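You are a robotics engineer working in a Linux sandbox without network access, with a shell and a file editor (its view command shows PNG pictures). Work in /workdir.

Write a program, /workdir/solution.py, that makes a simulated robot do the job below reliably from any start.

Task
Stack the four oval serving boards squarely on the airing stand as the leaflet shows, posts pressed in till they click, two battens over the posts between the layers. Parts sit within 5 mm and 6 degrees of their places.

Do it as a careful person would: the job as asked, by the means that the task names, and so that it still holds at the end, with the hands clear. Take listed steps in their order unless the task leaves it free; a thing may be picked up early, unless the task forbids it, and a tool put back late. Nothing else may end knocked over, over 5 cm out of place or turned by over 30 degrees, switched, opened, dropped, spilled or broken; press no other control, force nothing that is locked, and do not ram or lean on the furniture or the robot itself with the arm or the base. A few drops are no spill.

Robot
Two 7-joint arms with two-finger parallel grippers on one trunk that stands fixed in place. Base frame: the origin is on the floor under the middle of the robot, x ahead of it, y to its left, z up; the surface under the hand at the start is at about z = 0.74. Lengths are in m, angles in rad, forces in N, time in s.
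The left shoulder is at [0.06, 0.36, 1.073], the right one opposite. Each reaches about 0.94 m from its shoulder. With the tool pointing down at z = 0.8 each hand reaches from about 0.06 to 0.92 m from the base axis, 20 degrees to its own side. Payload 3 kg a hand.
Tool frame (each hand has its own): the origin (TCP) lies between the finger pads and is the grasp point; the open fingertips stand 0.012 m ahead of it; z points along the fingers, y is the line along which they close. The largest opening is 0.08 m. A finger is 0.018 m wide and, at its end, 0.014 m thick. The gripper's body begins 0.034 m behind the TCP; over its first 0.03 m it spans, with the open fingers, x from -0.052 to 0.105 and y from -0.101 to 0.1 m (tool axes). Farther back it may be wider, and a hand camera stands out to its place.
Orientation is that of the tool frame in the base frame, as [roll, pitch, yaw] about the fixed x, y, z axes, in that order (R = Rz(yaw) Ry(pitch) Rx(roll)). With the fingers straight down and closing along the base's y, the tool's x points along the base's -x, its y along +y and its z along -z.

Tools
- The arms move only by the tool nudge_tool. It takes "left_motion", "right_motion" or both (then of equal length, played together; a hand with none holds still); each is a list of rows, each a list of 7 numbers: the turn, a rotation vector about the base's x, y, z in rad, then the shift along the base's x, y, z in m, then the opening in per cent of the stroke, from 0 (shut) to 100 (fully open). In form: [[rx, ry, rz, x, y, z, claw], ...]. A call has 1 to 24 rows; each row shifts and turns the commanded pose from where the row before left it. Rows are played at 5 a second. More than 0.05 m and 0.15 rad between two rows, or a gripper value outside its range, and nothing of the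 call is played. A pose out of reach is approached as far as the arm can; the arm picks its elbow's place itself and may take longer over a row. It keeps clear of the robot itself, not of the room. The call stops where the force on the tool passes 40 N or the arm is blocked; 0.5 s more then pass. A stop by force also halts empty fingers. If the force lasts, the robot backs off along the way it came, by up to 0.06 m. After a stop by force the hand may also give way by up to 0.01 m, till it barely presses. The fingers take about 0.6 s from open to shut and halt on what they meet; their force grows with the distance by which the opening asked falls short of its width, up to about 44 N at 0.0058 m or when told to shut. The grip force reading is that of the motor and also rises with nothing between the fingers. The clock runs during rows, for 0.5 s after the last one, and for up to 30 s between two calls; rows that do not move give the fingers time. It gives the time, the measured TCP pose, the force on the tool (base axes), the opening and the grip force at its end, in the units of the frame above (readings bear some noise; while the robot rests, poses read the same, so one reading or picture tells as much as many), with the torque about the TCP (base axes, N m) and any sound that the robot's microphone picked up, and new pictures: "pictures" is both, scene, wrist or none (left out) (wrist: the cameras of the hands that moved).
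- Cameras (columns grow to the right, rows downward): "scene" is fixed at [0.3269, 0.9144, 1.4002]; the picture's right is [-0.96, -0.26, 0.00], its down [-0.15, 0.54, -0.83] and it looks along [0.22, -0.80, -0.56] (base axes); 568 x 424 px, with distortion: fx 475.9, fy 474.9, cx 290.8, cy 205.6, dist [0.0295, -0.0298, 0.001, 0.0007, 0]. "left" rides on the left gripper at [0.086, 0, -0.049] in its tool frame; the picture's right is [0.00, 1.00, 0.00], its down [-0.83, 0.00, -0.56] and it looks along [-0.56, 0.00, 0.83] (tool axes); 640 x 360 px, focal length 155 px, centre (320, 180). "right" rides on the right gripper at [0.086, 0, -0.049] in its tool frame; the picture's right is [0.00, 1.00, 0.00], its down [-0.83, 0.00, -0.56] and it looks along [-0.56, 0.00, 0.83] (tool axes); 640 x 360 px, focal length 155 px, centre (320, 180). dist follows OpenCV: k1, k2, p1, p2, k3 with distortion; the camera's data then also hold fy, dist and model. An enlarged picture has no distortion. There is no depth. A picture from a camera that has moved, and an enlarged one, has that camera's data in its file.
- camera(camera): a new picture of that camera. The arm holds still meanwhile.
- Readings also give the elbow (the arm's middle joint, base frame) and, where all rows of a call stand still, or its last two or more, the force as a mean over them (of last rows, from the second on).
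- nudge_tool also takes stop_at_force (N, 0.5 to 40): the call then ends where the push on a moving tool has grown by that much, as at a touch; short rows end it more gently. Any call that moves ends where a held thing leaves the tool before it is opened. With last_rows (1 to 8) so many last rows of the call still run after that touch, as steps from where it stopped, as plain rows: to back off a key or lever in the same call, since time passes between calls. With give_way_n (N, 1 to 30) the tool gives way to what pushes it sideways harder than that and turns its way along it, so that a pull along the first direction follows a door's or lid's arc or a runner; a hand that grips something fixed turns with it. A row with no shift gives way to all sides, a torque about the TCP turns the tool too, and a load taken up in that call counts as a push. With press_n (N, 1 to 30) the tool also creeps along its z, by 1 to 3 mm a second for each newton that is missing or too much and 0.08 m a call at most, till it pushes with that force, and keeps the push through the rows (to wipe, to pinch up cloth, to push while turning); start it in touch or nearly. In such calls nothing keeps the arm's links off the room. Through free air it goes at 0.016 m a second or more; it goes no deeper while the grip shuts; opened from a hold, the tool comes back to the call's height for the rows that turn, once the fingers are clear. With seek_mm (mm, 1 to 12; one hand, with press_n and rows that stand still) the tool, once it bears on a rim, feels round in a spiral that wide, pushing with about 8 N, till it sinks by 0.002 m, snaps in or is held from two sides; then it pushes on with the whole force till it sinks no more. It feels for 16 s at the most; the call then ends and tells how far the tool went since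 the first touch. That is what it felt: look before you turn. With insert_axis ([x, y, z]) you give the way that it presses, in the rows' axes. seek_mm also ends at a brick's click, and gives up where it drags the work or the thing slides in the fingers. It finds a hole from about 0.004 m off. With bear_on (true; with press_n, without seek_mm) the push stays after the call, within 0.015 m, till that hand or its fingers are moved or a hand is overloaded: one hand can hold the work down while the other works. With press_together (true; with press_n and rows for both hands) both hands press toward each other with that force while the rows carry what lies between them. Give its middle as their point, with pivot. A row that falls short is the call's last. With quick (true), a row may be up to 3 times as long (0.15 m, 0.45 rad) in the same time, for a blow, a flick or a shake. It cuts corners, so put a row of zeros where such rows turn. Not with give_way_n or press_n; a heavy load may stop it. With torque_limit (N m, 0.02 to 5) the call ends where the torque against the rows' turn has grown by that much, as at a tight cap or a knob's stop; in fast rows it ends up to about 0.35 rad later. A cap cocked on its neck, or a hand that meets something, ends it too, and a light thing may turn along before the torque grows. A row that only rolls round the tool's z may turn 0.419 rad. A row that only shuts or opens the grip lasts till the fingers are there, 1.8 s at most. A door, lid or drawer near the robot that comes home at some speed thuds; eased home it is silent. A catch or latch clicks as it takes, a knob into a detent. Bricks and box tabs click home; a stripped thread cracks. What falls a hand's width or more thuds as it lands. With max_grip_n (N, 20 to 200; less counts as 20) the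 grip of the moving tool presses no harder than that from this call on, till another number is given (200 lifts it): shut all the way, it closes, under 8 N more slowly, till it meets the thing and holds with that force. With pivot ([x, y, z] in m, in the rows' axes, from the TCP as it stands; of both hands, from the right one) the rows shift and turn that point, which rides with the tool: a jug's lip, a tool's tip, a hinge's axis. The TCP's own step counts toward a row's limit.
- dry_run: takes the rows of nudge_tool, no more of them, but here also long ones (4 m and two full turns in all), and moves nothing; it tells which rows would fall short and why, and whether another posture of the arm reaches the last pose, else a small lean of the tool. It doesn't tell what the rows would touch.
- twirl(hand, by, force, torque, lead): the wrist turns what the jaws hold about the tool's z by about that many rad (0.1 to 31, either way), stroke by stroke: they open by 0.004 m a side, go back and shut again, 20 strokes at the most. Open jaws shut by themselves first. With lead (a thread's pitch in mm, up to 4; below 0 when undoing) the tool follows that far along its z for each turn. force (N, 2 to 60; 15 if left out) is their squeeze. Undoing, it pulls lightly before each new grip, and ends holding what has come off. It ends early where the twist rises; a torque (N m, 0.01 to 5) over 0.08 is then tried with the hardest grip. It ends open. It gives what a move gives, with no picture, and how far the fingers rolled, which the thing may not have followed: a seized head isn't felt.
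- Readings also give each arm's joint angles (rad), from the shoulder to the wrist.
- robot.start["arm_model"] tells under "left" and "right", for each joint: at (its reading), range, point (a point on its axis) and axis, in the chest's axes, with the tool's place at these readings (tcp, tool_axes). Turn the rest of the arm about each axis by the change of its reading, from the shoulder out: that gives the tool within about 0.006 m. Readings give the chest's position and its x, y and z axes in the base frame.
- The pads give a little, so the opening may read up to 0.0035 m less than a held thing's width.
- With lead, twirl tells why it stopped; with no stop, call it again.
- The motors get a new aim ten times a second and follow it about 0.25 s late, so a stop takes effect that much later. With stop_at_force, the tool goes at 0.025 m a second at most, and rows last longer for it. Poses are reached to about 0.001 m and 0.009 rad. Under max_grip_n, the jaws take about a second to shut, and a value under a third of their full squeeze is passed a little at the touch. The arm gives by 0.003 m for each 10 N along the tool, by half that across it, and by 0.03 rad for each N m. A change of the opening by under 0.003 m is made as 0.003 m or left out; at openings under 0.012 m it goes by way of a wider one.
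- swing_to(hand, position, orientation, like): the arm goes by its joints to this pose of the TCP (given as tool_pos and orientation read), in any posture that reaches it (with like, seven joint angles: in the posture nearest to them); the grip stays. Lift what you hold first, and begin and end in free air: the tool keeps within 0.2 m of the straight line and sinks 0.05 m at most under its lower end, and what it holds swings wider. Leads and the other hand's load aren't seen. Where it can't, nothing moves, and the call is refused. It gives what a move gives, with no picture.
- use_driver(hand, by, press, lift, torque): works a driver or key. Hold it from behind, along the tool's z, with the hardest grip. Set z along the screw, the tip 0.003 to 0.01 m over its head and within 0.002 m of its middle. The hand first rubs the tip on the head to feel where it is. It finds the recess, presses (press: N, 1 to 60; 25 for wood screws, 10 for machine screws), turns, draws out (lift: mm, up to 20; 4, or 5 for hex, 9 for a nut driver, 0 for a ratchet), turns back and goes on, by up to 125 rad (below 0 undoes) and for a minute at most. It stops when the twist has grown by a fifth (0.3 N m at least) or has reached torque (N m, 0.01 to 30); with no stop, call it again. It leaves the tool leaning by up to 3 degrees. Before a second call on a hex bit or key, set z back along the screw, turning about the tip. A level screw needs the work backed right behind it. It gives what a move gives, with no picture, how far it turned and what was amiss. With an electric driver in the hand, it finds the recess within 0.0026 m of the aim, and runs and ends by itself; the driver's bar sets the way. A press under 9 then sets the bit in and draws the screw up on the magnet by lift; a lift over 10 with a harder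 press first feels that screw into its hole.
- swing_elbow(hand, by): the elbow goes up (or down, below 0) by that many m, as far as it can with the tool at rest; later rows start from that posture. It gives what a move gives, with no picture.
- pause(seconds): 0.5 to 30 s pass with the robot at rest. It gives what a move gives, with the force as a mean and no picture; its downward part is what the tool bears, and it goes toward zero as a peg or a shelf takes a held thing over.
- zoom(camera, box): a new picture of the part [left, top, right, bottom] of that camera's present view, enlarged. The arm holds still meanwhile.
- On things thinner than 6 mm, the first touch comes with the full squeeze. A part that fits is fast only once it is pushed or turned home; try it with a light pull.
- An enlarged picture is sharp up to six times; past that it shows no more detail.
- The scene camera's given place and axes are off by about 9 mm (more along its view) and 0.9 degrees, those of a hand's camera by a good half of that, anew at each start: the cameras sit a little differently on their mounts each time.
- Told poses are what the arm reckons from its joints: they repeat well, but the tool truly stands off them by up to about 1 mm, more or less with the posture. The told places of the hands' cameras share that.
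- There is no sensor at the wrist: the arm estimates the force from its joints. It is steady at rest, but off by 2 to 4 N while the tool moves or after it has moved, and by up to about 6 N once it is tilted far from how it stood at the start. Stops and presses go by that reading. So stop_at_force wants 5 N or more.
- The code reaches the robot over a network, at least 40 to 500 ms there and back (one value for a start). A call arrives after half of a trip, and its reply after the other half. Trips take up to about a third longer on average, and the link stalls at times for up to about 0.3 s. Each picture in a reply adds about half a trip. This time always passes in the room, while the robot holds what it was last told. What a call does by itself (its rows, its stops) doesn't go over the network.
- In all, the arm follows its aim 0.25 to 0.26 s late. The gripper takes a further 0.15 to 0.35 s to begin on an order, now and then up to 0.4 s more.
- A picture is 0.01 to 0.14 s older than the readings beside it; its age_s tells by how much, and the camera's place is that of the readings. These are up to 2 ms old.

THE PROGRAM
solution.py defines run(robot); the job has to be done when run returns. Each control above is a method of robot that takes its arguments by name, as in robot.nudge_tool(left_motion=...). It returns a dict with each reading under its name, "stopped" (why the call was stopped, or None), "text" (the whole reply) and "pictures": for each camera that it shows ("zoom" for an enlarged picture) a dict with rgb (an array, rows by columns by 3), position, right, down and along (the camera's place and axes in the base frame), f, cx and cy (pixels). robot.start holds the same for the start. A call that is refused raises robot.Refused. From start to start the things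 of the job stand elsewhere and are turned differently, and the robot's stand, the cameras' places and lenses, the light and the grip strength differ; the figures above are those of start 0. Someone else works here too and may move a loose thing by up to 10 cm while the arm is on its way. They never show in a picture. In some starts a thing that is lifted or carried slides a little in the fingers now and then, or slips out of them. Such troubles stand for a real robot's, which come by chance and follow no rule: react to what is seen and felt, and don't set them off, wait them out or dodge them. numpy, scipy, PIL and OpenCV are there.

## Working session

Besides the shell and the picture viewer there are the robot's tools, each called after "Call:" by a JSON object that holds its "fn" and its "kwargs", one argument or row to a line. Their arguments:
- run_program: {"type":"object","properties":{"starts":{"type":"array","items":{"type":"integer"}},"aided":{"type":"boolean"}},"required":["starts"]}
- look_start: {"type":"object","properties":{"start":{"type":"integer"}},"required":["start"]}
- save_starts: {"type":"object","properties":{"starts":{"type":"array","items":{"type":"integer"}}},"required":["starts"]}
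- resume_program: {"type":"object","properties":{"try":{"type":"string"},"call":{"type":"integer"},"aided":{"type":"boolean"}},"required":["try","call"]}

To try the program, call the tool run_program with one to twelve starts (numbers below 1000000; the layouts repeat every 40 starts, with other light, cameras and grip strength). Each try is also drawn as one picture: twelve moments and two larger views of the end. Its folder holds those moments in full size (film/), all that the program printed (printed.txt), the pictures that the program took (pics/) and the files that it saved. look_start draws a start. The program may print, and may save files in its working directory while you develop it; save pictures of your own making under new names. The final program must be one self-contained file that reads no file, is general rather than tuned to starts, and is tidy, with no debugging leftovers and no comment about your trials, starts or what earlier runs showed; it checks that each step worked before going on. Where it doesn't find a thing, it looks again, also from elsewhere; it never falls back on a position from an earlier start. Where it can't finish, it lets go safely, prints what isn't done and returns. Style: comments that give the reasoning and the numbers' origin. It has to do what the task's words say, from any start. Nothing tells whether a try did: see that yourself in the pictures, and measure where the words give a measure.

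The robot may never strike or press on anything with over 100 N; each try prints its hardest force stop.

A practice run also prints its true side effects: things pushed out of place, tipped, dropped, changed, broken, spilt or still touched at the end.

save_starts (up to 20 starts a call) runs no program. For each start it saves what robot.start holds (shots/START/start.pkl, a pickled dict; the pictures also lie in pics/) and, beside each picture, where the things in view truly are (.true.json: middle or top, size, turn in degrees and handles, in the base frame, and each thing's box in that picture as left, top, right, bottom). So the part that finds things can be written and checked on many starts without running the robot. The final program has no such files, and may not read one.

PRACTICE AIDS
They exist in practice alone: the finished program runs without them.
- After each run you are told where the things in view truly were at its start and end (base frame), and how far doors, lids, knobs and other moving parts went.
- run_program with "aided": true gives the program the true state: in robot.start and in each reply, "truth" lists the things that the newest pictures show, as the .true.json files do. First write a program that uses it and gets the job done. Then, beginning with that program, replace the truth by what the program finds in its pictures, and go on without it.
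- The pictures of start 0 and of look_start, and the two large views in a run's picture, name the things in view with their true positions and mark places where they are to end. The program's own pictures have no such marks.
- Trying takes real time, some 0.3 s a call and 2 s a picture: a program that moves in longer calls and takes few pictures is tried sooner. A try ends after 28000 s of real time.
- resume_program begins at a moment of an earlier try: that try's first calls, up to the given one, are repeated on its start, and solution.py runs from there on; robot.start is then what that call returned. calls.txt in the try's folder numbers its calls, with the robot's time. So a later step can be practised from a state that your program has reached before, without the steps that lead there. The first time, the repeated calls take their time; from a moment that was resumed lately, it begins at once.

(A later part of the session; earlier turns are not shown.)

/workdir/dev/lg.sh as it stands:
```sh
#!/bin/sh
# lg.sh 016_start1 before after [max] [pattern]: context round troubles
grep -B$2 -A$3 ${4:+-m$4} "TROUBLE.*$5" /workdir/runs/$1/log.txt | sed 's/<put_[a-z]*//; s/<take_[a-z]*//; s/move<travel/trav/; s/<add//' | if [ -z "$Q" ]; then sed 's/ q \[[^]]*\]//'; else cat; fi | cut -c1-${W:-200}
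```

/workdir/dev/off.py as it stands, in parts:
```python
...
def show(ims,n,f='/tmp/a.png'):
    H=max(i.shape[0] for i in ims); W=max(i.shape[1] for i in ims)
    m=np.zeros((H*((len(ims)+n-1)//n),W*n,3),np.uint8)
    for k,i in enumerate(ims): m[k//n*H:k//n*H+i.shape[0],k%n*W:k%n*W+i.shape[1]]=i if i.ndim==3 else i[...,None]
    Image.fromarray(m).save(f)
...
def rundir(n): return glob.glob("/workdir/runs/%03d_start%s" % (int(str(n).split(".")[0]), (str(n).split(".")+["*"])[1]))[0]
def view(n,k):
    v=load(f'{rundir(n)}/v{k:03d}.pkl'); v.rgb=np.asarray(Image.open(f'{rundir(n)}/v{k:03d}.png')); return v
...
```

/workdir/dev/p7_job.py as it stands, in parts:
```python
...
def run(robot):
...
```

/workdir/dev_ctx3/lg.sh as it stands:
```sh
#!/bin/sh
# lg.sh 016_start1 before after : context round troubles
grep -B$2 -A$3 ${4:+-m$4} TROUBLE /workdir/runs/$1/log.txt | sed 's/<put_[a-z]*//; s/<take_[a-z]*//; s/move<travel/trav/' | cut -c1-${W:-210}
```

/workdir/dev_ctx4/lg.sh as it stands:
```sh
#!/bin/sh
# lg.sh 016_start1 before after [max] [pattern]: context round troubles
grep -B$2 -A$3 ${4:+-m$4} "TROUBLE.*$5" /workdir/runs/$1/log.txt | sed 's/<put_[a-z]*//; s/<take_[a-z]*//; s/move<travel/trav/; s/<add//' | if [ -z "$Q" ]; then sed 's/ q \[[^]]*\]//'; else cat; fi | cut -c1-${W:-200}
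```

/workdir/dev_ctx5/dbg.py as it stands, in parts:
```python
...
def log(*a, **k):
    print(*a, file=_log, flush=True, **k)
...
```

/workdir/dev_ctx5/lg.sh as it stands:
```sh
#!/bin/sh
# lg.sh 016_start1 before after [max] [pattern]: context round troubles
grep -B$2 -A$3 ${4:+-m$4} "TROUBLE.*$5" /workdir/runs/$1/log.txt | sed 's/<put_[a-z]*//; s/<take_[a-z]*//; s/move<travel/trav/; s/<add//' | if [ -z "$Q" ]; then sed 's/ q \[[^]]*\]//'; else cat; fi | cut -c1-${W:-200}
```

Call:
{"fn": "run_program", "kwargs": {
  "starts": [4,26,27,29,30,31,32,34,36,37,38,39]
}}

```text
start 4: the program ran to its end; ended at 1149 s after 508 calls; force stops 0; side effects: none; picture: runs/026_start4/film.png
truly, at the start (base frame, m): airing stand middle [0.546, 0.121, 0.761], turned -111.0 degrees; oval serving board middle [0.626, 0.443, 0.832], turned -66.0 degrees; spacer batten middle [0.49, -0.166, 0.75], turned 178.0 degrees; spacer batten middle [0.576, -0.164, 0.75], turned 178.0 degrees; oval serving board middle [0.679, 0.467, 0.832], turned -66.0 degrees; spacer batten middle [0.635, -0.158, 0.75], turned -177.0 degrees; spacer batten middle [0.694, -0.157, 0.75], turned 179.0 degrees; oval serving board middle [0.732, 0.491, 0.832], turned -66.0 degrees; spacer batten middle [0.742, -0.168, 0.75], turned 177.0 degrees; spacer batten middle [0.793, -0.119, 0.75], turned -179.0 degrees; oval serving board middle [0.784, 0.515, 0.832], turned -66.0 degrees; corner post middle [0.785, 0.193, 0.826], turned 89.0 degrees; corner post middle [0.784, 0.143, 0.826], turned 89.0 degrees; corner post middle [0.783, 0.093, 0.826], turned 89.0 degrees; corner post middle [0.783, 0.043, 0.826], turned 89.0 degrees; glass tube middle [0.651, -0.405, 0.818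], turned 90.0 degrees
truly, at the end (base frame, m): airing stand middle [0.546, 0.121, 0.761], turned -110.0 degrees; oval serving board middle [0.547, 0.12, 0.791], turned 69.0 degrees; spacer batten middle [0.576, 0.2, 0.81], turned 70.0 degrees; spacer batten middle [0.516, 0.042, 0.81], turned -111.0 degrees; oval serving board middle [0.546, 0.12, 0.829], turned 68.0 degrees; spacer batten middle [0.582, -0.098, 0.79], turned 176.0 degrees; spacer batten middle [0.576, 0.2, 0.848], turned -110.0 degrees; oval serving board middle [0.545, 0.12, 0.867], turned 68.0 degrees; spacer batten middle [0.515, 0.041, 0.848], turned -111.0 degrees; spacer batten middle [0.576, 0.2, 0.886], turned -111.0 degrees; oval serving board middle [0.785, 0.516, 0.832], turned -66.0 degrees; corner post middle [0.494, 0.23, 0.847], turned 89.0 degrees; corner post middle [0.435, 0.071, 0.847], turned 68.0 degrees; corner post middle [0.656, 0.17, 0.847], turned 88.0 degrees; corner post middle [0.597, 0.011, 0.847], turned 86.0 degrees; glass tube middle [0.595, -0.405, 0.818], turned 90.0 degrees
batten 3: the left arm was stopped on its way
batten 6: a batten is no longer where it was
batten 6: a batten is no longer where it was
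batten 6: a batten is no longer where it was
batten 6: a batten is no longer where it was
batten 6: a batten is no longer where it was
batten 6: a batten is no longer where it was
batten 6: a batten is no longer where it was
batten 6: a batten is no longer where it was
Not done: batten 6, seating batten 6, board 4, squaring board 4

start 26: the program ran to its end; ended at 940 s after 473 calls; force stops 0; side effects: none; picture: runs/026_start26/film.png
truly, at the start (base frame, m): airing stand middle [0.583, 0.123, 0.761], turned -95.0 degrees; oval serving board middle [0.507, 0.422, 0.832], turned -62.0 degrees; spacer batten middle [0.456, -0.191, 0.75], turned 178.0 degrees; spacer batten middle [0.529, -0.172, 0.75], turned -166.0 degrees; oval serving board middle [0.558, 0.449, 0.832], turned -62.0 degrees; spacer batten middle [0.639, -0.209, 0.75], turned 179.0 degrees; spacer batten middle [0.682, -0.17, 0.75], turned 180.0 degrees; oval serving board middle [0.609, 0.476, 0.832], turned -62.0 degrees; spacer batten middle [0.728, -0.182, 0.75], turned -178.0 degrees; spacer batten middle [0.78, -0.174, 0.75], turned 177.0 degrees; oval serving board middle [0.66, 0.504, 0.832], turned -62.0 degrees; corner post middle [0.761, 0.129, 0.826], turned 91.0 degrees; corner post middle [0.762, 0.079, 0.826], turned 91.0 degrees; corner post middle [0.763, 0.029, 0.826], turned 91.0 degrees; corner post middle [0.764, -0.021, 0.826], turned 91.0 degrees; glass tube middle [0.595, -0.405, 0.818], turned 90.0 degrees
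truly, at the end (base frame, m): airing stand middle [0.582, 0.124, 0.761], turned -94.0 degrees; oval serving board middle [0.583, 0.122, 0.791], turned 85.0 degrees; spacer batten middle [0.588, 0.209, 0.81], turned -94.0 degrees; spacer batten middle [0.576, 0.039, 0.81], turned -94.0 degrees; oval serving board middle [0.58, 0.124, 0.829], turned 86.0 degrees; spacer batten middle [0.588, 0.21, 0.848], turned -94.0 degrees; spacer batten middle [0.576, 0.04, 0.848], turned 85.0 degrees; oval serving board middle [0.581, 0.124, 0.867], turned 85.0 degrees; spacer batten middle [0.589, 0.209, 0.886], turned 85.0 degrees; spacer batten middle [0.576, 0.039, 0.886], turned 85.0 degrees; oval serving board middle [0.582, 0.123, 0.905], turned 85.0 degrees; corner post middle [0.502, 0.215, 0.847], turned 87.0 degrees; corner post middle [0.489, 0.045, 0.847], turned 69.0 degrees; corner post middle [0.674, 0.202, 0.847], turned 107.0 degrees; corner post middle [0.662, 0.032, 0.847], turned 92.0 degrees; glass tube middle [0.595, -0.405, 0.818], turned 90.0 degrees
batten 3: the right arm was stopped on its way

start 27: the program ran to its end; ended at 872 s after 431 calls; force stops 0; side effects: none; picture: runs/026_start27/film.png
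truly, at the start (base frame, m): airing stand middle [0.636, 0.153, 0.761], turned -88.0 degrees; oval serving board middle [0.606, 0.512, 0.832], turned -111.0 degrees; spacer batten middle [0.495, -0.121, 0.75], turned 3.0 degrees; spacer batten middle [0.583, -0.106, 0.75], turned 174.0 degrees; oval serving board middle [0.661, 0.492, 0.832], turned -111.0 degrees; spacer batten middle [0.657, -0.167, 0.75], turned -179.0 degrees; spacer batten middle [0.719, -0.187, 0.75], turned 172.0 degrees; oval serving board middle [0.715, 0.471, 0.832], turned -111.0 degrees; spacer batten middle [0.782, -0.136, 0.75], turned -176.0 degrees; spacer batten middle [0.839, -0.149, 0.75], turned -177.0 degrees; oval serving board middle [0.769, 0.451, 0.832], turned -111.0 degrees; corner post middle [0.802, 0.244, 0.826], turned 100.0 degrees; corner post middle [0.811, 0.194, 0.826], turned 100.0 degrees; corner post middle [0.819, 0.145, 0.826], turned 100.0 degrees; corner post middle [0.828, 0.096, 0.826], turned 100.0 degrees; glass tube middle [0.645, -0.405, 0.818], turned 90.0 degrees
truly, at the end (base frame, m): airing stand middle [0.636, 0.152, 0.761], turned -88.0 degrees; oval serving board middle [0.635, 0.152, 0.791], turned 91.0 degrees; spacer batten middle [0.633, 0.237, 0.81], turned -88.0 degrees; spacer batten middle [0.639, 0.067, 0.81], turned -88.0 degrees; oval serving board middle [0.636, 0.151, 0.829], turned 90.0 degrees; spacer batten middle [0.633, 0.238, 0.848], turned 92.0 degrees; spacer batten middle [0.639, 0.068, 0.848], turned 92.0 degrees; oval serving board middle [0.638, 0.152, 0.867], turned 90.0 degrees; spacer batten middle [0.634, 0.238, 0.886], turned -88.0 degrees; spacer batten middle [0.639, 0.068, 0.886], turned 92.0 degrees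; oval serving board middle [0.637, 0.151, 0.905], turned 91.0 degrees; corner post middle [0.546, 0.234, 0.847], turned 100.0 degrees; corner post middle [0.552, 0.064, 0.847], turned 83.0 degrees; corner post middle [0.719, 0.24, 0.847], turned 104.0 degrees; corner post middle [0.725, 0.07, 0.847], turned 90.0 degrees; glass tube middle [0.645, -0.405, 0.818], turned 90.0 degrees

start 29: the program ran to its end; ended at 876 s after 468 calls; force stops 0; side effects: none; picture: runs/026_start29/film.png
truly, at the start (base frame, m): airing stand middle [0.613, 0.135, 0.761], turned -88.0 degrees; oval serving board middle [0.557, 0.458, 0.832], turned -100.0 degrees; spacer batten middle [0.49, -0.143, 0.75], turned 177.0 degrees; spacer batten middle [0.55, -0.209, 0.75], turned 176.0 degrees; oval serving board middle [0.614, 0.448, 0.832], turned -100.0 degrees; spacer batten middle [0.623, -0.141, 0.75], turned -177.0 degrees; spacer batten middle [0.681, -0.18, 0.75], turned -175.0 degrees; oval serving board middle [0.671, 0.438, 0.832], turned -100.0 degrees; spacer batten middle [0.743, -0.114, 0.75], turned 177.0 degrees; spacer batten middle [0.796, -0.17, 0.75], turned -180.0 degrees; oval serving board middle [0.728, 0.428, 0.832], turned -100.0 degrees; corner post middle [0.772, 0.226, 0.826], turned 88.0 degrees; corner post middle [0.771, 0.176, 0.826], turned 88.0 degrees; corner post middle [0.769, 0.126, 0.826], turned 88.0 degrees; corner post middle [0.768, 0.076, 0.826], turned 88.0 degrees; glass tube middle [0.595, -0.405, 0.818], turned 90.0 degrees
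truly, at the end (base frame, m): airing stand middle [0.613, 0.135, 0.761], turned -87.0 degrees; oval serving board middle [0.612, 0.135, 0.791], turned 91.0 degrees; spacer batten middle [0.609, 0.221, 0.81], turned -88.0 degrees; spacer batten middle [0.618, 0.05, 0.81], turned 92.0 degrees; oval serving board middle [0.613, 0.133, 0.829], turned 91.0 degrees; spacer batten middle [0.609, 0.22, 0.848], turned -87.0 degrees; spacer batten middle [0.618, 0.051, 0.848], turned 92.0 degrees; oval serving board middle [0.614, 0.134, 0.867], turned 91.0 degrees; spacer batten middle [0.609, 0.22, 0.886], turned -87.0 degrees; spacer batten middle [0.617, 0.05, 0.886], turned -88.0 degrees; oval serving board middle [0.612, 0.134, 0.905], turned 90.0 degrees; corner post middle [0.523, 0.216, 0.847], turned 88.0 degrees; corner post middle [0.53, 0.046, 0.847], turned 71.0 degrees; corner post middle [0.695, 0.224, 0.847], turned 93.0 degrees; corner post middle [0.703, 0.054, 0.847], turned 79.0 degrees; glass tube middle [0.595, -0.405, 0.818], turned 90.0 degrees
batten 4: the right arm was stopped on its way
batten 4: the right arm was stopped on its way

start 30: the program ran to its end; ended at 863 s after 442 calls; force stops 0; side effects: none; picture: runs/026_start30/film.png
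truly, at the start (base frame, m): airing stand middle [0.587, 0.055, 0.761], turned -93.0 degrees; oval serving board middle [0.487, 0.464, 0.832], turned -104.0 degrees; spacer batten middle [0.422, -0.232, 0.75], turned 145.0 degrees; spacer batten middle [0.571, -0.181, 0.75], turned -177.0 degrees; oval serving board middle [0.543, 0.45, 0.832], turned -104.0 degrees; spacer batten middle [0.628, -0.219, 0.75], turned -176.0 degrees; spacer batten middle [0.683, -0.235, 0.75], turned -180.0 degrees; oval serving board middle [0.599, 0.436, 0.832], turned -104.0 degrees; spacer batten middle [0.738, -0.229, 0.75], turned 174.0 degrees; spacer batten middle [0.796, -0.22, 0.75], turned -180.0 degrees; oval serving board middle [0.656, 0.423, 0.832], turned -104.0 degrees; corner post middle [0.765, 0.194, 0.826], turned 93.0 degrees; corner post middle [0.767, 0.144, 0.826], turned 93.0 degrees; corner post middle [0.77, 0.094, 0.826], turned 93.0 degrees; corner post middle [0.773, 0.044, 0.826], turned 93.0 degrees; glass tube middle [0.595, -0.455, 0.818], turned 90.0 degrees
truly, at the end (base frame, m): airing stand middle [0.586, 0.054, 0.761], turned -92.0 degrees; oval serving board middle [0.584, 0.054, 0.791], turned 87.0 degrees; spacer batten middle [0.589, 0.14, 0.81], turned 88.0 degrees; spacer batten middle [0.582, -0.031, 0.81], turned 87.0 degrees; oval serving board middle [0.584, 0.055, 0.829], turned 88.0 degrees; spacer batten middle [0.589, 0.139, 0.848], turned 88.0 degrees; spacer batten middle [0.582, -0.031, 0.848], turned 88.0 degrees; oval serving board middle [0.587, 0.053, 0.867], turned 88.0 degrees; spacer batten middle [0.589, 0.139, 0.886], turned 88.0 degrees; spacer batten middle [0.583, -0.031, 0.886], turned -92.0 degrees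; oval serving board middle [0.586, 0.053, 0.905], turned 88.0 degrees; corner post middle [0.502, 0.142, 0.847], turned 80.0 degrees; corner post middle [0.496, -0.027, 0.847], turned 65.0 degrees; corner post middle [0.675, 0.136, 0.847], turned 86.0 degrees; corner post middle [0.669, -0.034, 0.847], turned 91.0 degrees; glass tube middle [0.595, -0.455, 0.818], turned 90.0 degrees

start 31: the program ran to its end; ended at 1073 s after 557 calls; force stops 0; side effects: none; picture: runs/026_start31/film.png
truly, at the start (base frame, m): airing stand middle [0.609, 0.175, 0.761], turned -85.0 degrees; oval serving board middle [0.522, 0.471, 0.832], turned -75.0 degrees; spacer batten middle [0.39, -0.07, 0.75], turned 148.0 degrees; spacer batten middle [0.531, -0.088, 0.75], turned -157.0 degrees; oval serving board middle [0.578, 0.486, 0.832], turned -75.0 degrees; spacer batten middle [0.622, -0.1, 0.75], turned 179.0 degrees; spacer batten middle [0.672, -0.123, 0.75], turned -177.0 degrees; oval serving board middle [0.634, 0.501, 0.832], turned -75.0 degrees; spacer batten middle [0.731, -0.099, 0.75], turned -176.0 degrees; spacer batten middle [0.795, -0.16, 0.75], turned 179.0 degrees; oval serving board middle [0.69, 0.515, 0.832], turned -75.0 degrees; corner post middle [0.771, 0.257, 0.826], turned 94.0 degrees; corner post middle [0.775, 0.207, 0.826], turned 94.0 degrees; corner post middle [0.779, 0.157, 0.826], turned 94.0 degrees; corner post middle [0.782, 0.107, 0.826], turned 94.0 degrees; glass tube middle [0.595, -0.355, 0.818], turned 90.0 degrees
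truly, at the end (base frame, m): airing stand middle [0.61, 0.176, 0.761], turned -85.0 degrees; oval serving board middle [0.611, 0.174, 0.791], turned 95.0 degrees; spacer batten middle [0.603, 0.259, 0.81], turned 95.0 degrees; spacer batten middle [0.618, 0.09, 0.81], turned -85.0 degrees; oval serving board middle [0.612, 0.174, 0.829], turned 93.0 degrees; spacer batten middle [0.603, 0.261, 0.848], turned -85.0 degrees; spacer batten middle [0.653, -0.138, 0.753], turned 99.0 degrees; oval serving board middle [0.609, 0.176, 0.867], turned 95.0 degrees; spacer batten middle [0.617, 0.091, 0.848], turned -85.0 degrees; spacer batten middle [0.602, 0.26, 0.886], turned -85.0 degrees; oval serving board middle [0.691, 0.517, 0.832], turned -75.0 degrees; corner post middle [0.517, 0.253, 0.847], turned 92.0 degrees; corner post middle [0.531, 0.084, 0.847], turned 75.0 degrees; corner post middle [0.689, 0.268, 0.847], turned 97.0 degrees; corner post middle [0.703, 0.098, 0.847], turned 84.0 degrees; glass tube middle [0.595, -0.355, 0.818], turned 90.0 degrees
batten 4: the right arm was stopped on its way
batten 6: no batten was found
batten 6: no batten was found
batten 6: no batten was found
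batten 6: no batten was found
batten 6: no batten was found
batten 6: no batten was found
batten 6: no batten was found
batten 6: no batten was found
Not done: batten 6, seating batten 6, board 4, squaring board 4

start 32: the program ran to its end; ended at 1026 s after 513 calls; force stops 0; side effects: none; picture: runs/026_start32/film.png
truly, at the start (base frame, m): airing stand middle [0.63, 0.229, 0.761], turned -86.0 degrees; oval serving board middle [0.675, 0.558, 0.832], turned -99.0 degrees; spacer batten middle [0.488, -0.044, 0.75], turned 168.0 degrees; spacer batten middle [0.602, -0.131, 0.75], turned 14.0 degrees; oval serving board middle [0.733, 0.549, 0.832], turned -99.0 degrees; spacer batten middle [0.671, -0.05, 0.75], turned -180.0 degrees; spacer batten middle [0.734, -0.075, 0.75], turned 176.0 degrees; oval serving board middle [0.79, 0.54, 0.832], turned -99.0 degrees; spacer batten middle [0.791, -0.095, 0.75], turned -178.0 degrees; spacer batten middle [0.84, -0.091, 0.75], turned -3.0 degrees; oval serving board middle [0.847, 0.531, 0.832], turned -99.0 degrees; corner post middle [0.793, 0.283, 0.826], turned 89.0 degrees; corner post middle [0.793, 0.233, 0.826], turned 89.0 degrees; corner post middle [0.792, 0.183, 0.826], turned 89.0 degrees; corner post middle [0.792, 0.133, 0.826], turned 89.0 degrees; glass tube middle [0.645, -0.305, 0.818], turned 90.0 degrees
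truly, at the end (base frame, m): airing stand middle [0.63, 0.229, 0.761], turned -86.0 degrees; oval serving board middle [0.631, 0.23, 0.791], turned 96.0 degrees; spacer batten middle [0.625, 0.314, 0.81], turned 94.0 degrees; spacer batten middle [0.637, 0.145, 0.81], turned 94.0 degrees; oval serving board middle [0.63, 0.228, 0.829], turned 92.0 degrees; spacer batten middle [0.624, 0.314, 0.848], turned 94.0 degrees; spacer batten middle [0.636, 0.145, 0.848], turned -86.0 degrees; oval serving board middle [0.629, 0.229, 0.867], turned 94.0 degrees; spacer batten middle [0.625, 0.314, 0.886], turned 94.0 degrees; spacer batten middle [0.635, 0.145, 0.886], turned 94.0 degrees; oval serving board middle [0.63, 0.229, 0.905], turned 94.0 degrees; corner post middle [0.538, 0.308, 0.847], turned 83.0 degrees; corner post middle [0.549, 0.138, 0.847], turned 80.0 degrees; corner post middle [0.711, 0.32, 0.847], turned 102.0 degrees; corner post middle [0.722, 0.15, 0.847], turned 87.0 degrees; tube rail middle [0.579, -0.57, 0.747], turned -89.0 degrees
post 3: a post has slid in the fingers

start 34: the program ran to its end; ended at 1066 s after 516 calls; force stops 0; side effects: none; picture: runs/026_start34/film.png
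truly, at the start (base frame, m): airing stand middle [0.585, 0.129, 0.761], turned -104.0 degrees; oval serving board middle [0.487, 0.457, 0.832], turned -87.0 degrees; spacer batten middle [0.461, -0.136, 0.75], turned -175.0 degrees; spacer batten middle [0.53, -0.232, 0.75], turned -3.0 degrees; oval serving board middle [0.545, 0.461, 0.832], turned -87.0 degrees; spacer batten middle [0.596, -0.128, 0.75], turned 173.0 degrees; spacer batten middle [0.668, -0.175, 0.75], turned 177.0 degrees; oval serving board middle [0.603, 0.464, 0.832], turned -87.0 degrees; spacer batten middle [0.739, -0.132, 0.75], turned 179.0 degrees; spacer batten middle [0.79, -0.19, 0.75], turned -176.0 degrees; oval serving board middle [0.661, 0.467, 0.832], turned -87.0 degrees; corner post middle [0.765, 0.264, 0.826], turned 91.0 degrees; corner post middle [0.765, 0.214, 0.826], turned 91.0 degrees; corner post middle [0.765, 0.164, 0.826], turned 91.0 degrees; corner post middle [0.766, 0.114, 0.826], turned 91.0 degrees; glass tube middle [0.595, -0.405, 0.818], turned 90.0 degrees
truly, at the end (base frame, m): airing stand middle [0.585, 0.129, 0.761], turned -104.0 degrees; oval serving board middle [0.585, 0.129, 0.791], turned 76.0 degrees; spacer batten middle [0.605, 0.211, 0.81], turned -104.0 degrees; spacer batten middle [0.565, 0.047, 0.81], turned -104.0 degrees; oval serving board middle [0.586, 0.127, 0.829], turned 73.0 degrees; spacer batten middle [0.605, 0.213, 0.848], turned -104.0 degrees; spacer batten middle [0.564, 0.048, 0.848], turned 76.0 degrees; oval serving board middle [0.586, 0.131, 0.867], turned 74.0 degrees; spacer batten middle [0.605, 0.213, 0.886], turned -104.0 degrees; spacer batten middle [0.564, 0.048, 0.886], turned -104.0 degrees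; oval serving board middle [0.583, 0.13, 0.905], turned 74.0 degrees; corner post middle [0.522, 0.233, 0.847], turned 89.0 degrees; corner post middle [0.48, 0.068, 0.847], turned 70.0 degrees; corner post middle [0.689, 0.19, 0.847], turned 90.0 degrees; corner post middle [0.648, 0.026, 0.847], turned 75.0 degrees; glass tube middle [0.595, -0.405, 0.818], turned 90.0 degrees

start 36: the program ran to its end; ended at 945 s after 464 calls; force stops 0; side effects: none; picture: runs/026_start36/film.png
truly, at the start (base frame, m): airing stand middle [0.577, 0.071, 0.761], turned -102.0 degrees; oval serving board middle [0.501, 0.397, 0.832], turned -67.0 degrees; spacer batten middle [0.452, -0.248, 0.75], turned -169.0 degrees; spacer batten middle [0.522, -0.179, 0.75], turned -175.0 degrees; oval serving board middle [0.555, 0.42, 0.832], turned -67.0 degrees; spacer batten middle [0.628, -0.194, 0.75], turned 178.0 degrees; spacer batten middle [0.685, -0.269, 0.75], turned 175.0 degrees; oval serving board middle [0.608, 0.443, 0.832], turned -67.0 degrees; spacer batten middle [0.738, -0.23, 0.75], turned -179.0 degrees; spacer batten middle [0.788, -0.206, 0.75], turned 177.0 degrees; oval serving board middle [0.661, 0.466, 0.832], turned -67.0 degrees; corner post middle [0.778, 0.135, 0.826], turned 92.0 degrees; corner post middle [0.78, 0.086, 0.826], turned 92.0 degrees; corner post middle [0.782, 0.036, 0.826], turned 92.0 degrees; corner post middle [0.784, -0.014, 0.826], turned 92.0 degrees; glass tube middle [0.595, -0.455, 0.818], turned 90.0 degrees
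truly, at the end (base frame, m): airing stand middle [0.577, 0.071, 0.761], turned -102.0 degrees; oval serving board middle [0.575, 0.071, 0.791], turned 78.0 degrees; spacer batten middle [0.595, 0.155, 0.81], turned -102.0 degrees; spacer batten middle [0.56, -0.012, 0.81], turned -102.0 degrees; oval serving board middle [0.576, 0.071, 0.829], turned 78.0 degrees; spacer batten middle [0.595, 0.155, 0.848], turned 78.0 degrees; spacer batten middle [0.56, -0.011, 0.848], turned 78.0 degrees; oval serving board middle [0.577, 0.07, 0.867], turned 76.0 degrees; spacer batten middle [0.594, 0.155, 0.886], turned 78.0 degrees; spacer batten middle [0.558, -0.011, 0.886], turned -102.0 degrees; oval serving board middle [0.577, 0.07, 0.905], turned 78.0 degrees; corner post middle [0.509, 0.172, 0.847], turned 82.0 degrees; corner post middle [0.475, 0.006, 0.847], turned 65.0 degrees; corner post middle [0.679, 0.137, 0.847], turned 103.0 degrees; corner post middle [0.644, -0.029, 0.847], turned 89.0 degrees; glass tube middle [0.595, -0.455, 0.818], turned 90.0 degrees
batten 5: the grip missed

start 37: the program ran to its end; ended at 930 s after 458 calls; force stops 0; side effects: none; picture: runs/026_start37/film.png
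truly, at the start (base frame, m): airing stand middle [0.602, 0.165, 0.761], turned -85.0 degrees; oval serving board middle [0.611, 0.499, 0.832], turned -87.0 degrees; spacer batten middle [0.425, -0.156, 0.75], turned 159.0 degrees; spacer batten middle [0.524, -0.153, 0.75], turned 169.0 degrees; oval serving board middle [0.669, 0.502, 0.832], turned -87.0 degrees; spacer batten middle [0.598, -0.118, 0.75], turned 178.0 degrees; spacer batten middle [0.657, -0.146, 0.75], turned 176.0 degrees; oval serving board middle [0.727, 0.505, 0.832], turned -87.0 degrees; spacer batten middle [0.733, -0.113, 0.75], turned 175.0 degrees; spacer batten middle [0.799, -0.193, 0.75], turned -179.0 degrees; oval serving board middle [0.785, 0.508, 0.832], turned -87.0 degrees; corner post middle [0.782, 0.251, 0.826], turned 91.0 degrees; corner post middle [0.783, 0.201, 0.826], turned 91.0 degrees; corner post middle [0.784, 0.151, 0.826], turned 91.0 degrees; corner post middle [0.785, 0.101, 0.826], turned 91.0 degrees; tea leaf basket middle [0.439, 0.805, 0.781], turned 90.0 degrees
truly, at the end (base frame, m): airing stand middle [0.601, 0.166, 0.761], turned -84.0 degrees; oval serving board middle [0.602, 0.166, 0.791], turned 95.0 degrees; spacer batten middle [0.593, 0.25, 0.81], turned -85.0 degrees; spacer batten middle [0.611, 0.082, 0.81], turned 96.0 degrees; oval serving board middle [0.602, 0.164, 0.829], turned 94.0 degrees; spacer batten middle [0.592, 0.251, 0.848], turned -85.0 degrees; spacer batten middle [0.61, 0.082, 0.848], turned 95.0 degrees; oval serving board middle [0.601, 0.164, 0.867], turned 96.0 degrees; spacer batten middle [0.593, 0.249, 0.886], turned -85.0 degrees; spacer batten middle [0.61, 0.08, 0.886], turned 95.0 degrees; oval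 serving board middle [0.601, 0.166, 0.905], turned 96.0 degrees; corner post middle [0.507, 0.242, 0.847], turned 90.0 degrees; corner post middle [0.524, 0.073, 0.847], turned 73.0 degrees; corner post middle [0.679, 0.258, 0.847], turned 96.0 degrees; corner post middle [0.696, 0.089, 0.847], turned 82.0 degrees; glass tube middle [0.595, -0.405, 0.818], turned 90.0 degrees

start 38: the program ran to its end; ended at 949 s after 452 calls; force stops 0; side effects: none; picture: runs/026_start38/film.png
truly, at the start (base frame, m): airing stand middle [0.562, 0.039, 0.761], turned -94.0 degrees; oval serving board middle [0.659, 0.388, 0.832], turned -104.0 degrees; spacer batten middle [0.484, -0.232, 0.75], turned -169.0 degrees; spacer batten middle [0.554, -0.261, 0.75], turned 176.0 degrees; oval serving board middle [0.715, 0.374, 0.832], turned -104.0 degrees; spacer batten middle [0.632, -0.242, 0.75], turned 179.0 degrees; spacer batten middle [0.686, -0.247, 0.75], turned 175.0 degrees; oval serving board middle [0.772, 0.361, 0.832], turned -104.0 degrees; spacer batten middle [0.75, -0.266, 0.75], turned -180.0 degrees; spacer batten middle [0.796, -0.27, 0.75], turned -180.0 degrees; oval serving board middle [0.828, 0.347, 0.832], turned -104.0 degrees; corner post middle [0.762, 0.107, 0.826], turned 86.0 degrees; corner post middle [0.758, 0.058, 0.826], turned 86.0 degrees; corner post middle [0.755, 0.008, 0.826], turned 86.0 degrees; corner post middle [0.751, -0.042, 0.826], turned 86.0 degrees; glass tube middle [0.595, -0.505, 0.818], turned 90.0 degrees
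truly, at the end (base frame, m): airing stand middle [0.561, 0.04, 0.761], turned -95.0 degrees; oval serving board middle [0.56, 0.039, 0.791], turned 86.0 degrees; spacer batten middle [0.568, 0.124, 0.81], turned -95.0 degrees; spacer batten middle [0.554, -0.045, 0.81], turned 86.0 degrees; oval serving board middle [0.561, 0.041, 0.829], turned 86.0 degrees; spacer batten middle [0.569, 0.125, 0.848], turned 85.0 degrees; spacer batten middle [0.554, -0.044, 0.848], turned 85.0 degrees; oval serving board middle [0.561, 0.04, 0.867], turned 85.0 degrees; spacer batten middle [0.569, 0.125, 0.886], turned 85.0 degrees; spacer batten middle [0.554, -0.044, 0.886], turned 85.0 degrees; oval serving board middle [0.561, 0.039, 0.905], turned 85.0 degrees; corner post middle [0.482, 0.132, 0.847], turned 76.0 degrees; corner post middle [0.468, -0.038, 0.847], turned 70.0 degrees; corner post middle [0.654, 0.117, 0.847], turned 93.0 degrees; corner post middle [0.64, -0.052, 0.847], turned 79.0 degrees; glass tube middle [0.595, -0.505, 0.818], turned 90.0 degrees

start 39: the program ran to its end; ended at 890 s after 480 calls; force stops 0; side effects: none; picture: runs/026_start39/film.png
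truly, at the start (base frame, m): airing stand middle [0.58, 0.268, 0.761], turned -90.0 degrees; oval serving board middle [0.66, 0.606, 0.832], turned -107.0 degrees; spacer batten middle [0.445, -0.072, 0.75], turned -145.0 degrees; spacer batten middle [0.57, -0.058, 0.75], turned -174.0 degrees; oval serving board middle [0.715, 0.589, 0.832], turned -107.0 degrees; spacer batten middle [0.634, -0.066, 0.75], turned -179.0 degrees; spacer batten middle [0.692, -0.043, 0.75], turned 180.0 degrees; oval serving board middle [0.771, 0.572, 0.832], turned -107.0 degrees; spacer batten middle [0.738, -0.051, 0.75], turned -180.0 degrees; spacer batten middle [0.786, -0.074, 0.75], turned 177.0 degrees; oval serving board middle [0.826, 0.556, 0.832], turned -107.0 degrees; corner post middle [0.751, 0.277, 0.826], turned 85.0 degrees; corner post middle [0.747, 0.227, 0.826], turned 85.0 degrees; corner post middle [0.743, 0.177, 0.826], turned 85.0 degrees; corner post middle [0.738, 0.128, 0.826], turned 85.0 degrees; glass tube middle [0.595, -0.305, 0.818], turned 90.0 degrees
truly, at the end (base frame, m): airing stand middle [0.58, 0.268, 0.761], turned -89.0 degrees; oval serving board middle [0.578, 0.267, 0.791], turned 89.0 degrees; spacer batten middle [0.579, 0.353, 0.81], turned -89.0 degrees; spacer batten middle [0.581, 0.183, 0.81], turned 91.0 degrees; oval serving board middle [0.582, 0.267, 0.829], turned 89.0 degrees; spacer batten middle [0.579, 0.353, 0.848], turned 90.0 degrees; spacer batten middle [0.581, 0.183, 0.848], turned 91.0 degrees; oval serving board middle [0.58, 0.266, 0.867], turned 90.0 degrees; spacer batten middle [0.579, 0.353, 0.886], turned 90.0 degrees; spacer batten middle [0.581, 0.183, 0.886], turned 91.0 degrees; oval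 serving board middle [0.58, 0.267, 0.905], turned 91.0 degrees; corner post middle [0.492, 0.352, 0.847], turned 102.0 degrees; corner post middle [0.494, 0.182, 0.847], turned 82.0 degrees; corner post middle [0.665, 0.354, 0.847], turned 105.0 degrees; corner post middle [0.667, 0.184, 0.847], turned 87.0 degrees; tube rail middle [0.529, -0.57, 0.747], turned -89.0 degrees
batten 1: a batten does not go over its posts
batten 2: the right arm was stopped on its way
```

```bash
cd /workdir
for s in 4 26 29 31 39; do echo == $s; W=250 dev/lg.sh 026_start$s 1 0 2 "stopped" | grep -v "^--"; done; echo; W=200 dev/lg.sh 026_start39 6 0 1 "not go"; echo; W=200 dev/lg.sh 026_start36 6 0 1 "missed"
```

```text
== 4
587.5 l 14 trav p [0.5614, 0.1017, 1.0014] F [2.0, 0.2, 0.1] op 0.0 ['stopped in row 11 (left hand): the held thing left the tool; the commanded pose is now the measured one']
TROUBLE the left arm was stopped on its way trav
== 26
568.0 r 8 move<lift_batten p [0.6388, -0.2524, 0.8057] F [-1.3, 0.6, -0.6] op 0.0 ['stopped in row 7 (right hand): the held thing left the tool; the commanded pose is now the measured one']
TROUBLE the right arm was stopped on its way move<lift_batten
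== 29
552.3 r 8 move<lift_batten p [0.6854, -0.2241, 0.8207] F [2.6, -0.7, -2.1] op 0.0 ['stopped in row 8 (right hand): the held thing left the tool; the commanded pose is now the measured one']
TROUBLE the right arm was stopped on its way move<lift_batten
585.2 r 17 trav p [0.6698, -0.2025, 0.9918] F [2.0, -1.6, 0.9] op 0.0 ['heard: thud', 'stopped in row 5 (right hand): the held thing left the tool; the commanded pose is now the measured one']
TROUBLE the right arm was stopped on its way trav
== 31
686.2 r 8 move<lift_batten p [0.6751, -0.1683, 0.8247] F [0.7, 1.3, -3.0] op 0.0 ['stopped in row 8 (right hand): the held thing left the tool; the commanded pose is now the measured one']
TROUBLE the right arm was stopped on its way move<lift_batten
== 39
378.4 r 21 trav p [0.5712, -0.0857, 0.9911] F [-1.3, 0.6, -0.1] op 0.0 ['heard: thud', 'stopped in row 5 (right hand): the held thing left the tool; the commanded pose is now the measured one']
TROUBLE the right arm was stopped on its way trav

   FIT 60 [47] fit<refit share 0.45 d [-0.1  0.1  0. ] [0. 0. 0.] at [0.5797 0.2677 0.74  ] -89.6
317.9 l 5 move p [0.5353, 0.3525, 0.964] F [-0.1, 1.4, -0.2] op 0.0248 
318.7 l 1 move<trim p [0.536, 0.3515, 0.9609] F [0.0, 1.2, -0.1] op 0.0248 
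319.5 l 1 move<trim p [0.5353, 0.3523, 0.9606] F [0.4, 1.3, -0.2] op 0.0248 
321.6 l 15 feel 7 p [0.5343, 0.352, 0.9508] F [-0.5, 0.6, -0.9] op 0.0248 ['stopped in row 7 (left hand): touch']
322.6 l 10 feel 7 p [0.5343, 0.3519, 0.9505] F [-0.8, 0.8, 0.4] op 0.0248 ['stopped in row 3 (left hand): touch']
TROUBLE a batten does not go over its posts put_batten

   LOOK 76 right look_again<lift_batten zoom 1.0
   FIT 115 [76] fit_batten<look_again<lift_batten share 1.00 d [-1.   0.5  0. ] [ 0.  0. -0.] at [ 0.7384 -0.2298  0.75  ] 90.8
739.7 r 9 feel<feel_down<close_on 7 p [0.7381, -0.1844, 0.7932] F [-0.6, 1.1, 0.3] op 0.0403 
742.9 r 12 feel<feel_down<close_on 7 p [0.7383, -0.1846, 0.759] F [-0.9, 1.1, 0.4] op 0.0403 
744.6 r 2 grip<close_on<lift_batten p [0.7383, -0.1846, 0.7591] F [-0.8, 1.0, 0.4] op 0.0 
746.4 r 2 grip<close_on<lift_batten p [0.7383, -0.1846, 0.7591] F [-0.7, 1.1, 0.4] op 0.04 
TROUBLE the grip missed close_on<lift_batten
```

```bash
cd /workdir; W=200 dev/lg.sh 026_start4 8 0 1 "no longer"; grep "LOOK.*look_for_battens" runs/026_start31/log.txt | sed -n '4,9p'; python3 - <<'E'
exec(open('/workdir/dev/off.py').read())
import re
def looks(r): return [int(l.split()[1]) for l in open(rundir(r)+'/log.txt') if 'LOOK' in l and 'look_for_battens' in l]
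a,b=looks('26.4'),looks('26.31'); print(a,b)
show([view('26.4',a[4]).rgb,view('26.4',a[-1]).rgb,view('26.31',b[5]).rgb,view('26.31',b[-4]).rgb],2)
E
```

```text
902.0 r 7 trav<go_over p [0.7349, -0.2847, 1.065] F [-1.1, 1.8, 1.7] op 0.0 
   LOOK 83 right look_for_battens<next_batten zoom 1.4
905.7 r 9 trav<go_over p [0.5537, -0.065, 1.065] F [-2.7, 2.1, 2.3] op 0.0 
   LOOK 84 right look_for_battens<next_batten zoom 1.4
   FIT 120 [84] fit_batten<find_battens<look_for_battens share 0.41 d [-0.3 -1.   0. ] [0.  0.  0.3] at [ 0.594  -0.1024  0.75  ] 79.3
911.8 r 21 trav<lift_batten p [0.586, -0.1477, 0.8188] F [-0.4, -1.9, 0.1] op 0.0398 
   LOOK 85 right look_again<lift_batten zoom 1.0
   FIT 121 [85] fit_batten<look_again<lift_batten share 0.59 d [7.6 9.6 0. ] [0.  0.  4.6] at [ 0.5859 -0.0932  0.75  ] 83.9
TROUBLE a batten is no longer where it was look_again<lift_batten
   LOOK 61 right look_for_battens<next_batten<take_batten zoom 1.4
   LOOK 64 right look_for_battens<next_batten<take_batten zoom 1.3
   LOOK 68 right look_for_battens<next_batten<take_batten zoom 1.4
   LOOK 70 right look_for_battens<next_batten<take_batten zoom 1.4
   LOOK 81 right look_for_battens<next_batten<take_batten zoom 1.4
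   LOOK 83 right look_for_battens<next_batten<take_batten zoom 1.4
[31, 44, 48, 57, 60, 64, 75, 77, 81, 82, 83, 84, 86, 87, 88, 89, 91, 92, 93, 94, 96, 97, 98, 99, 101, 102, 103, 104, 106, 107, 108, 109, 111, 112, 113, 114, 116, 117, 118, 119] [31, 45, 49, 61, 64, 68, 70, 81, 83, 86, 90, 91, 92, 93, 94, 95, 96, 97, 98, 99, 100, 101, 102, 103, 104, 105, 106, 107, 108, 109, 110, 111, 112, 113, 114, 115, 116, 117, 118, 119, 120, 121]
```

View /tmp/a.png

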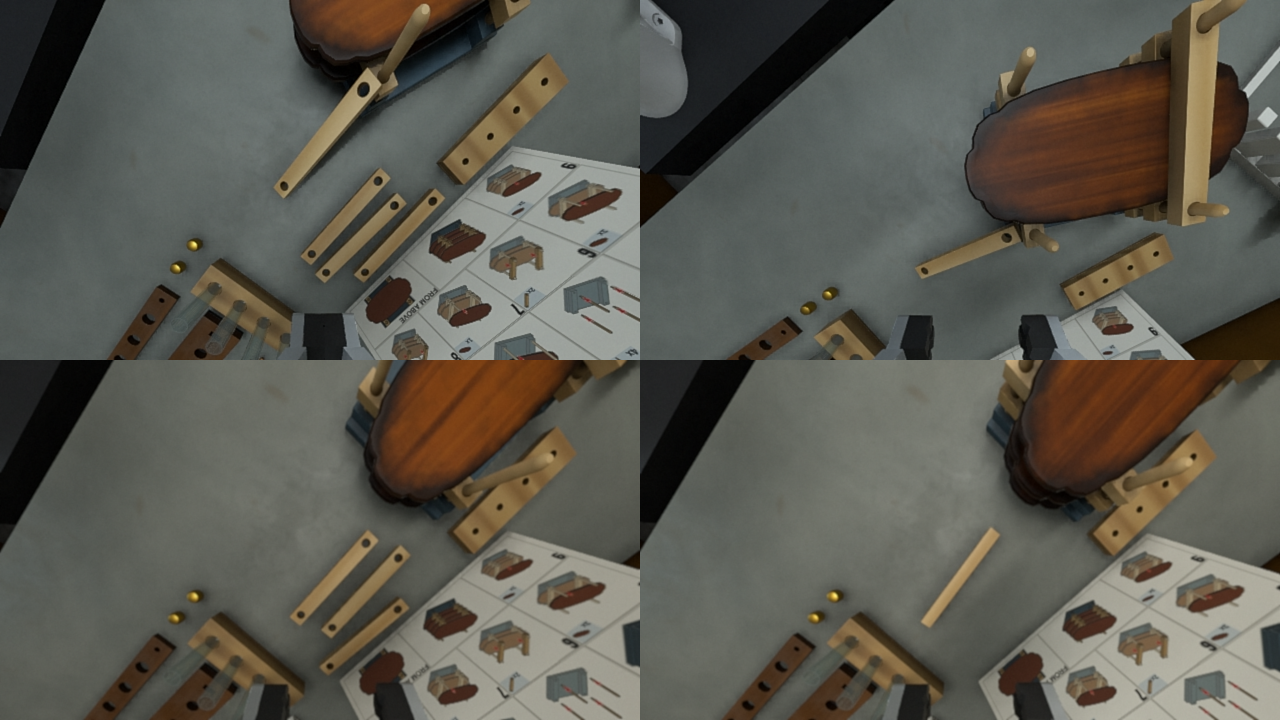

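```bash
cd /workdir && ls && wc -l dev/p[0-9]_*.py
```

```text
__pycache__
dev
dev_ctx3
dev_ctx4
dev_ctx5
pics
runs
shots
solution.py
start0
  129 dev/p1_base.py
  210 dev/p2_arm.py
  144 dev/p3_eye.py
  160 dev/p4_fit.py
  249 dev/p5_find.py
   88 dev/p6_stack.py
  621 dev/p7_job.py
 1601 total
```

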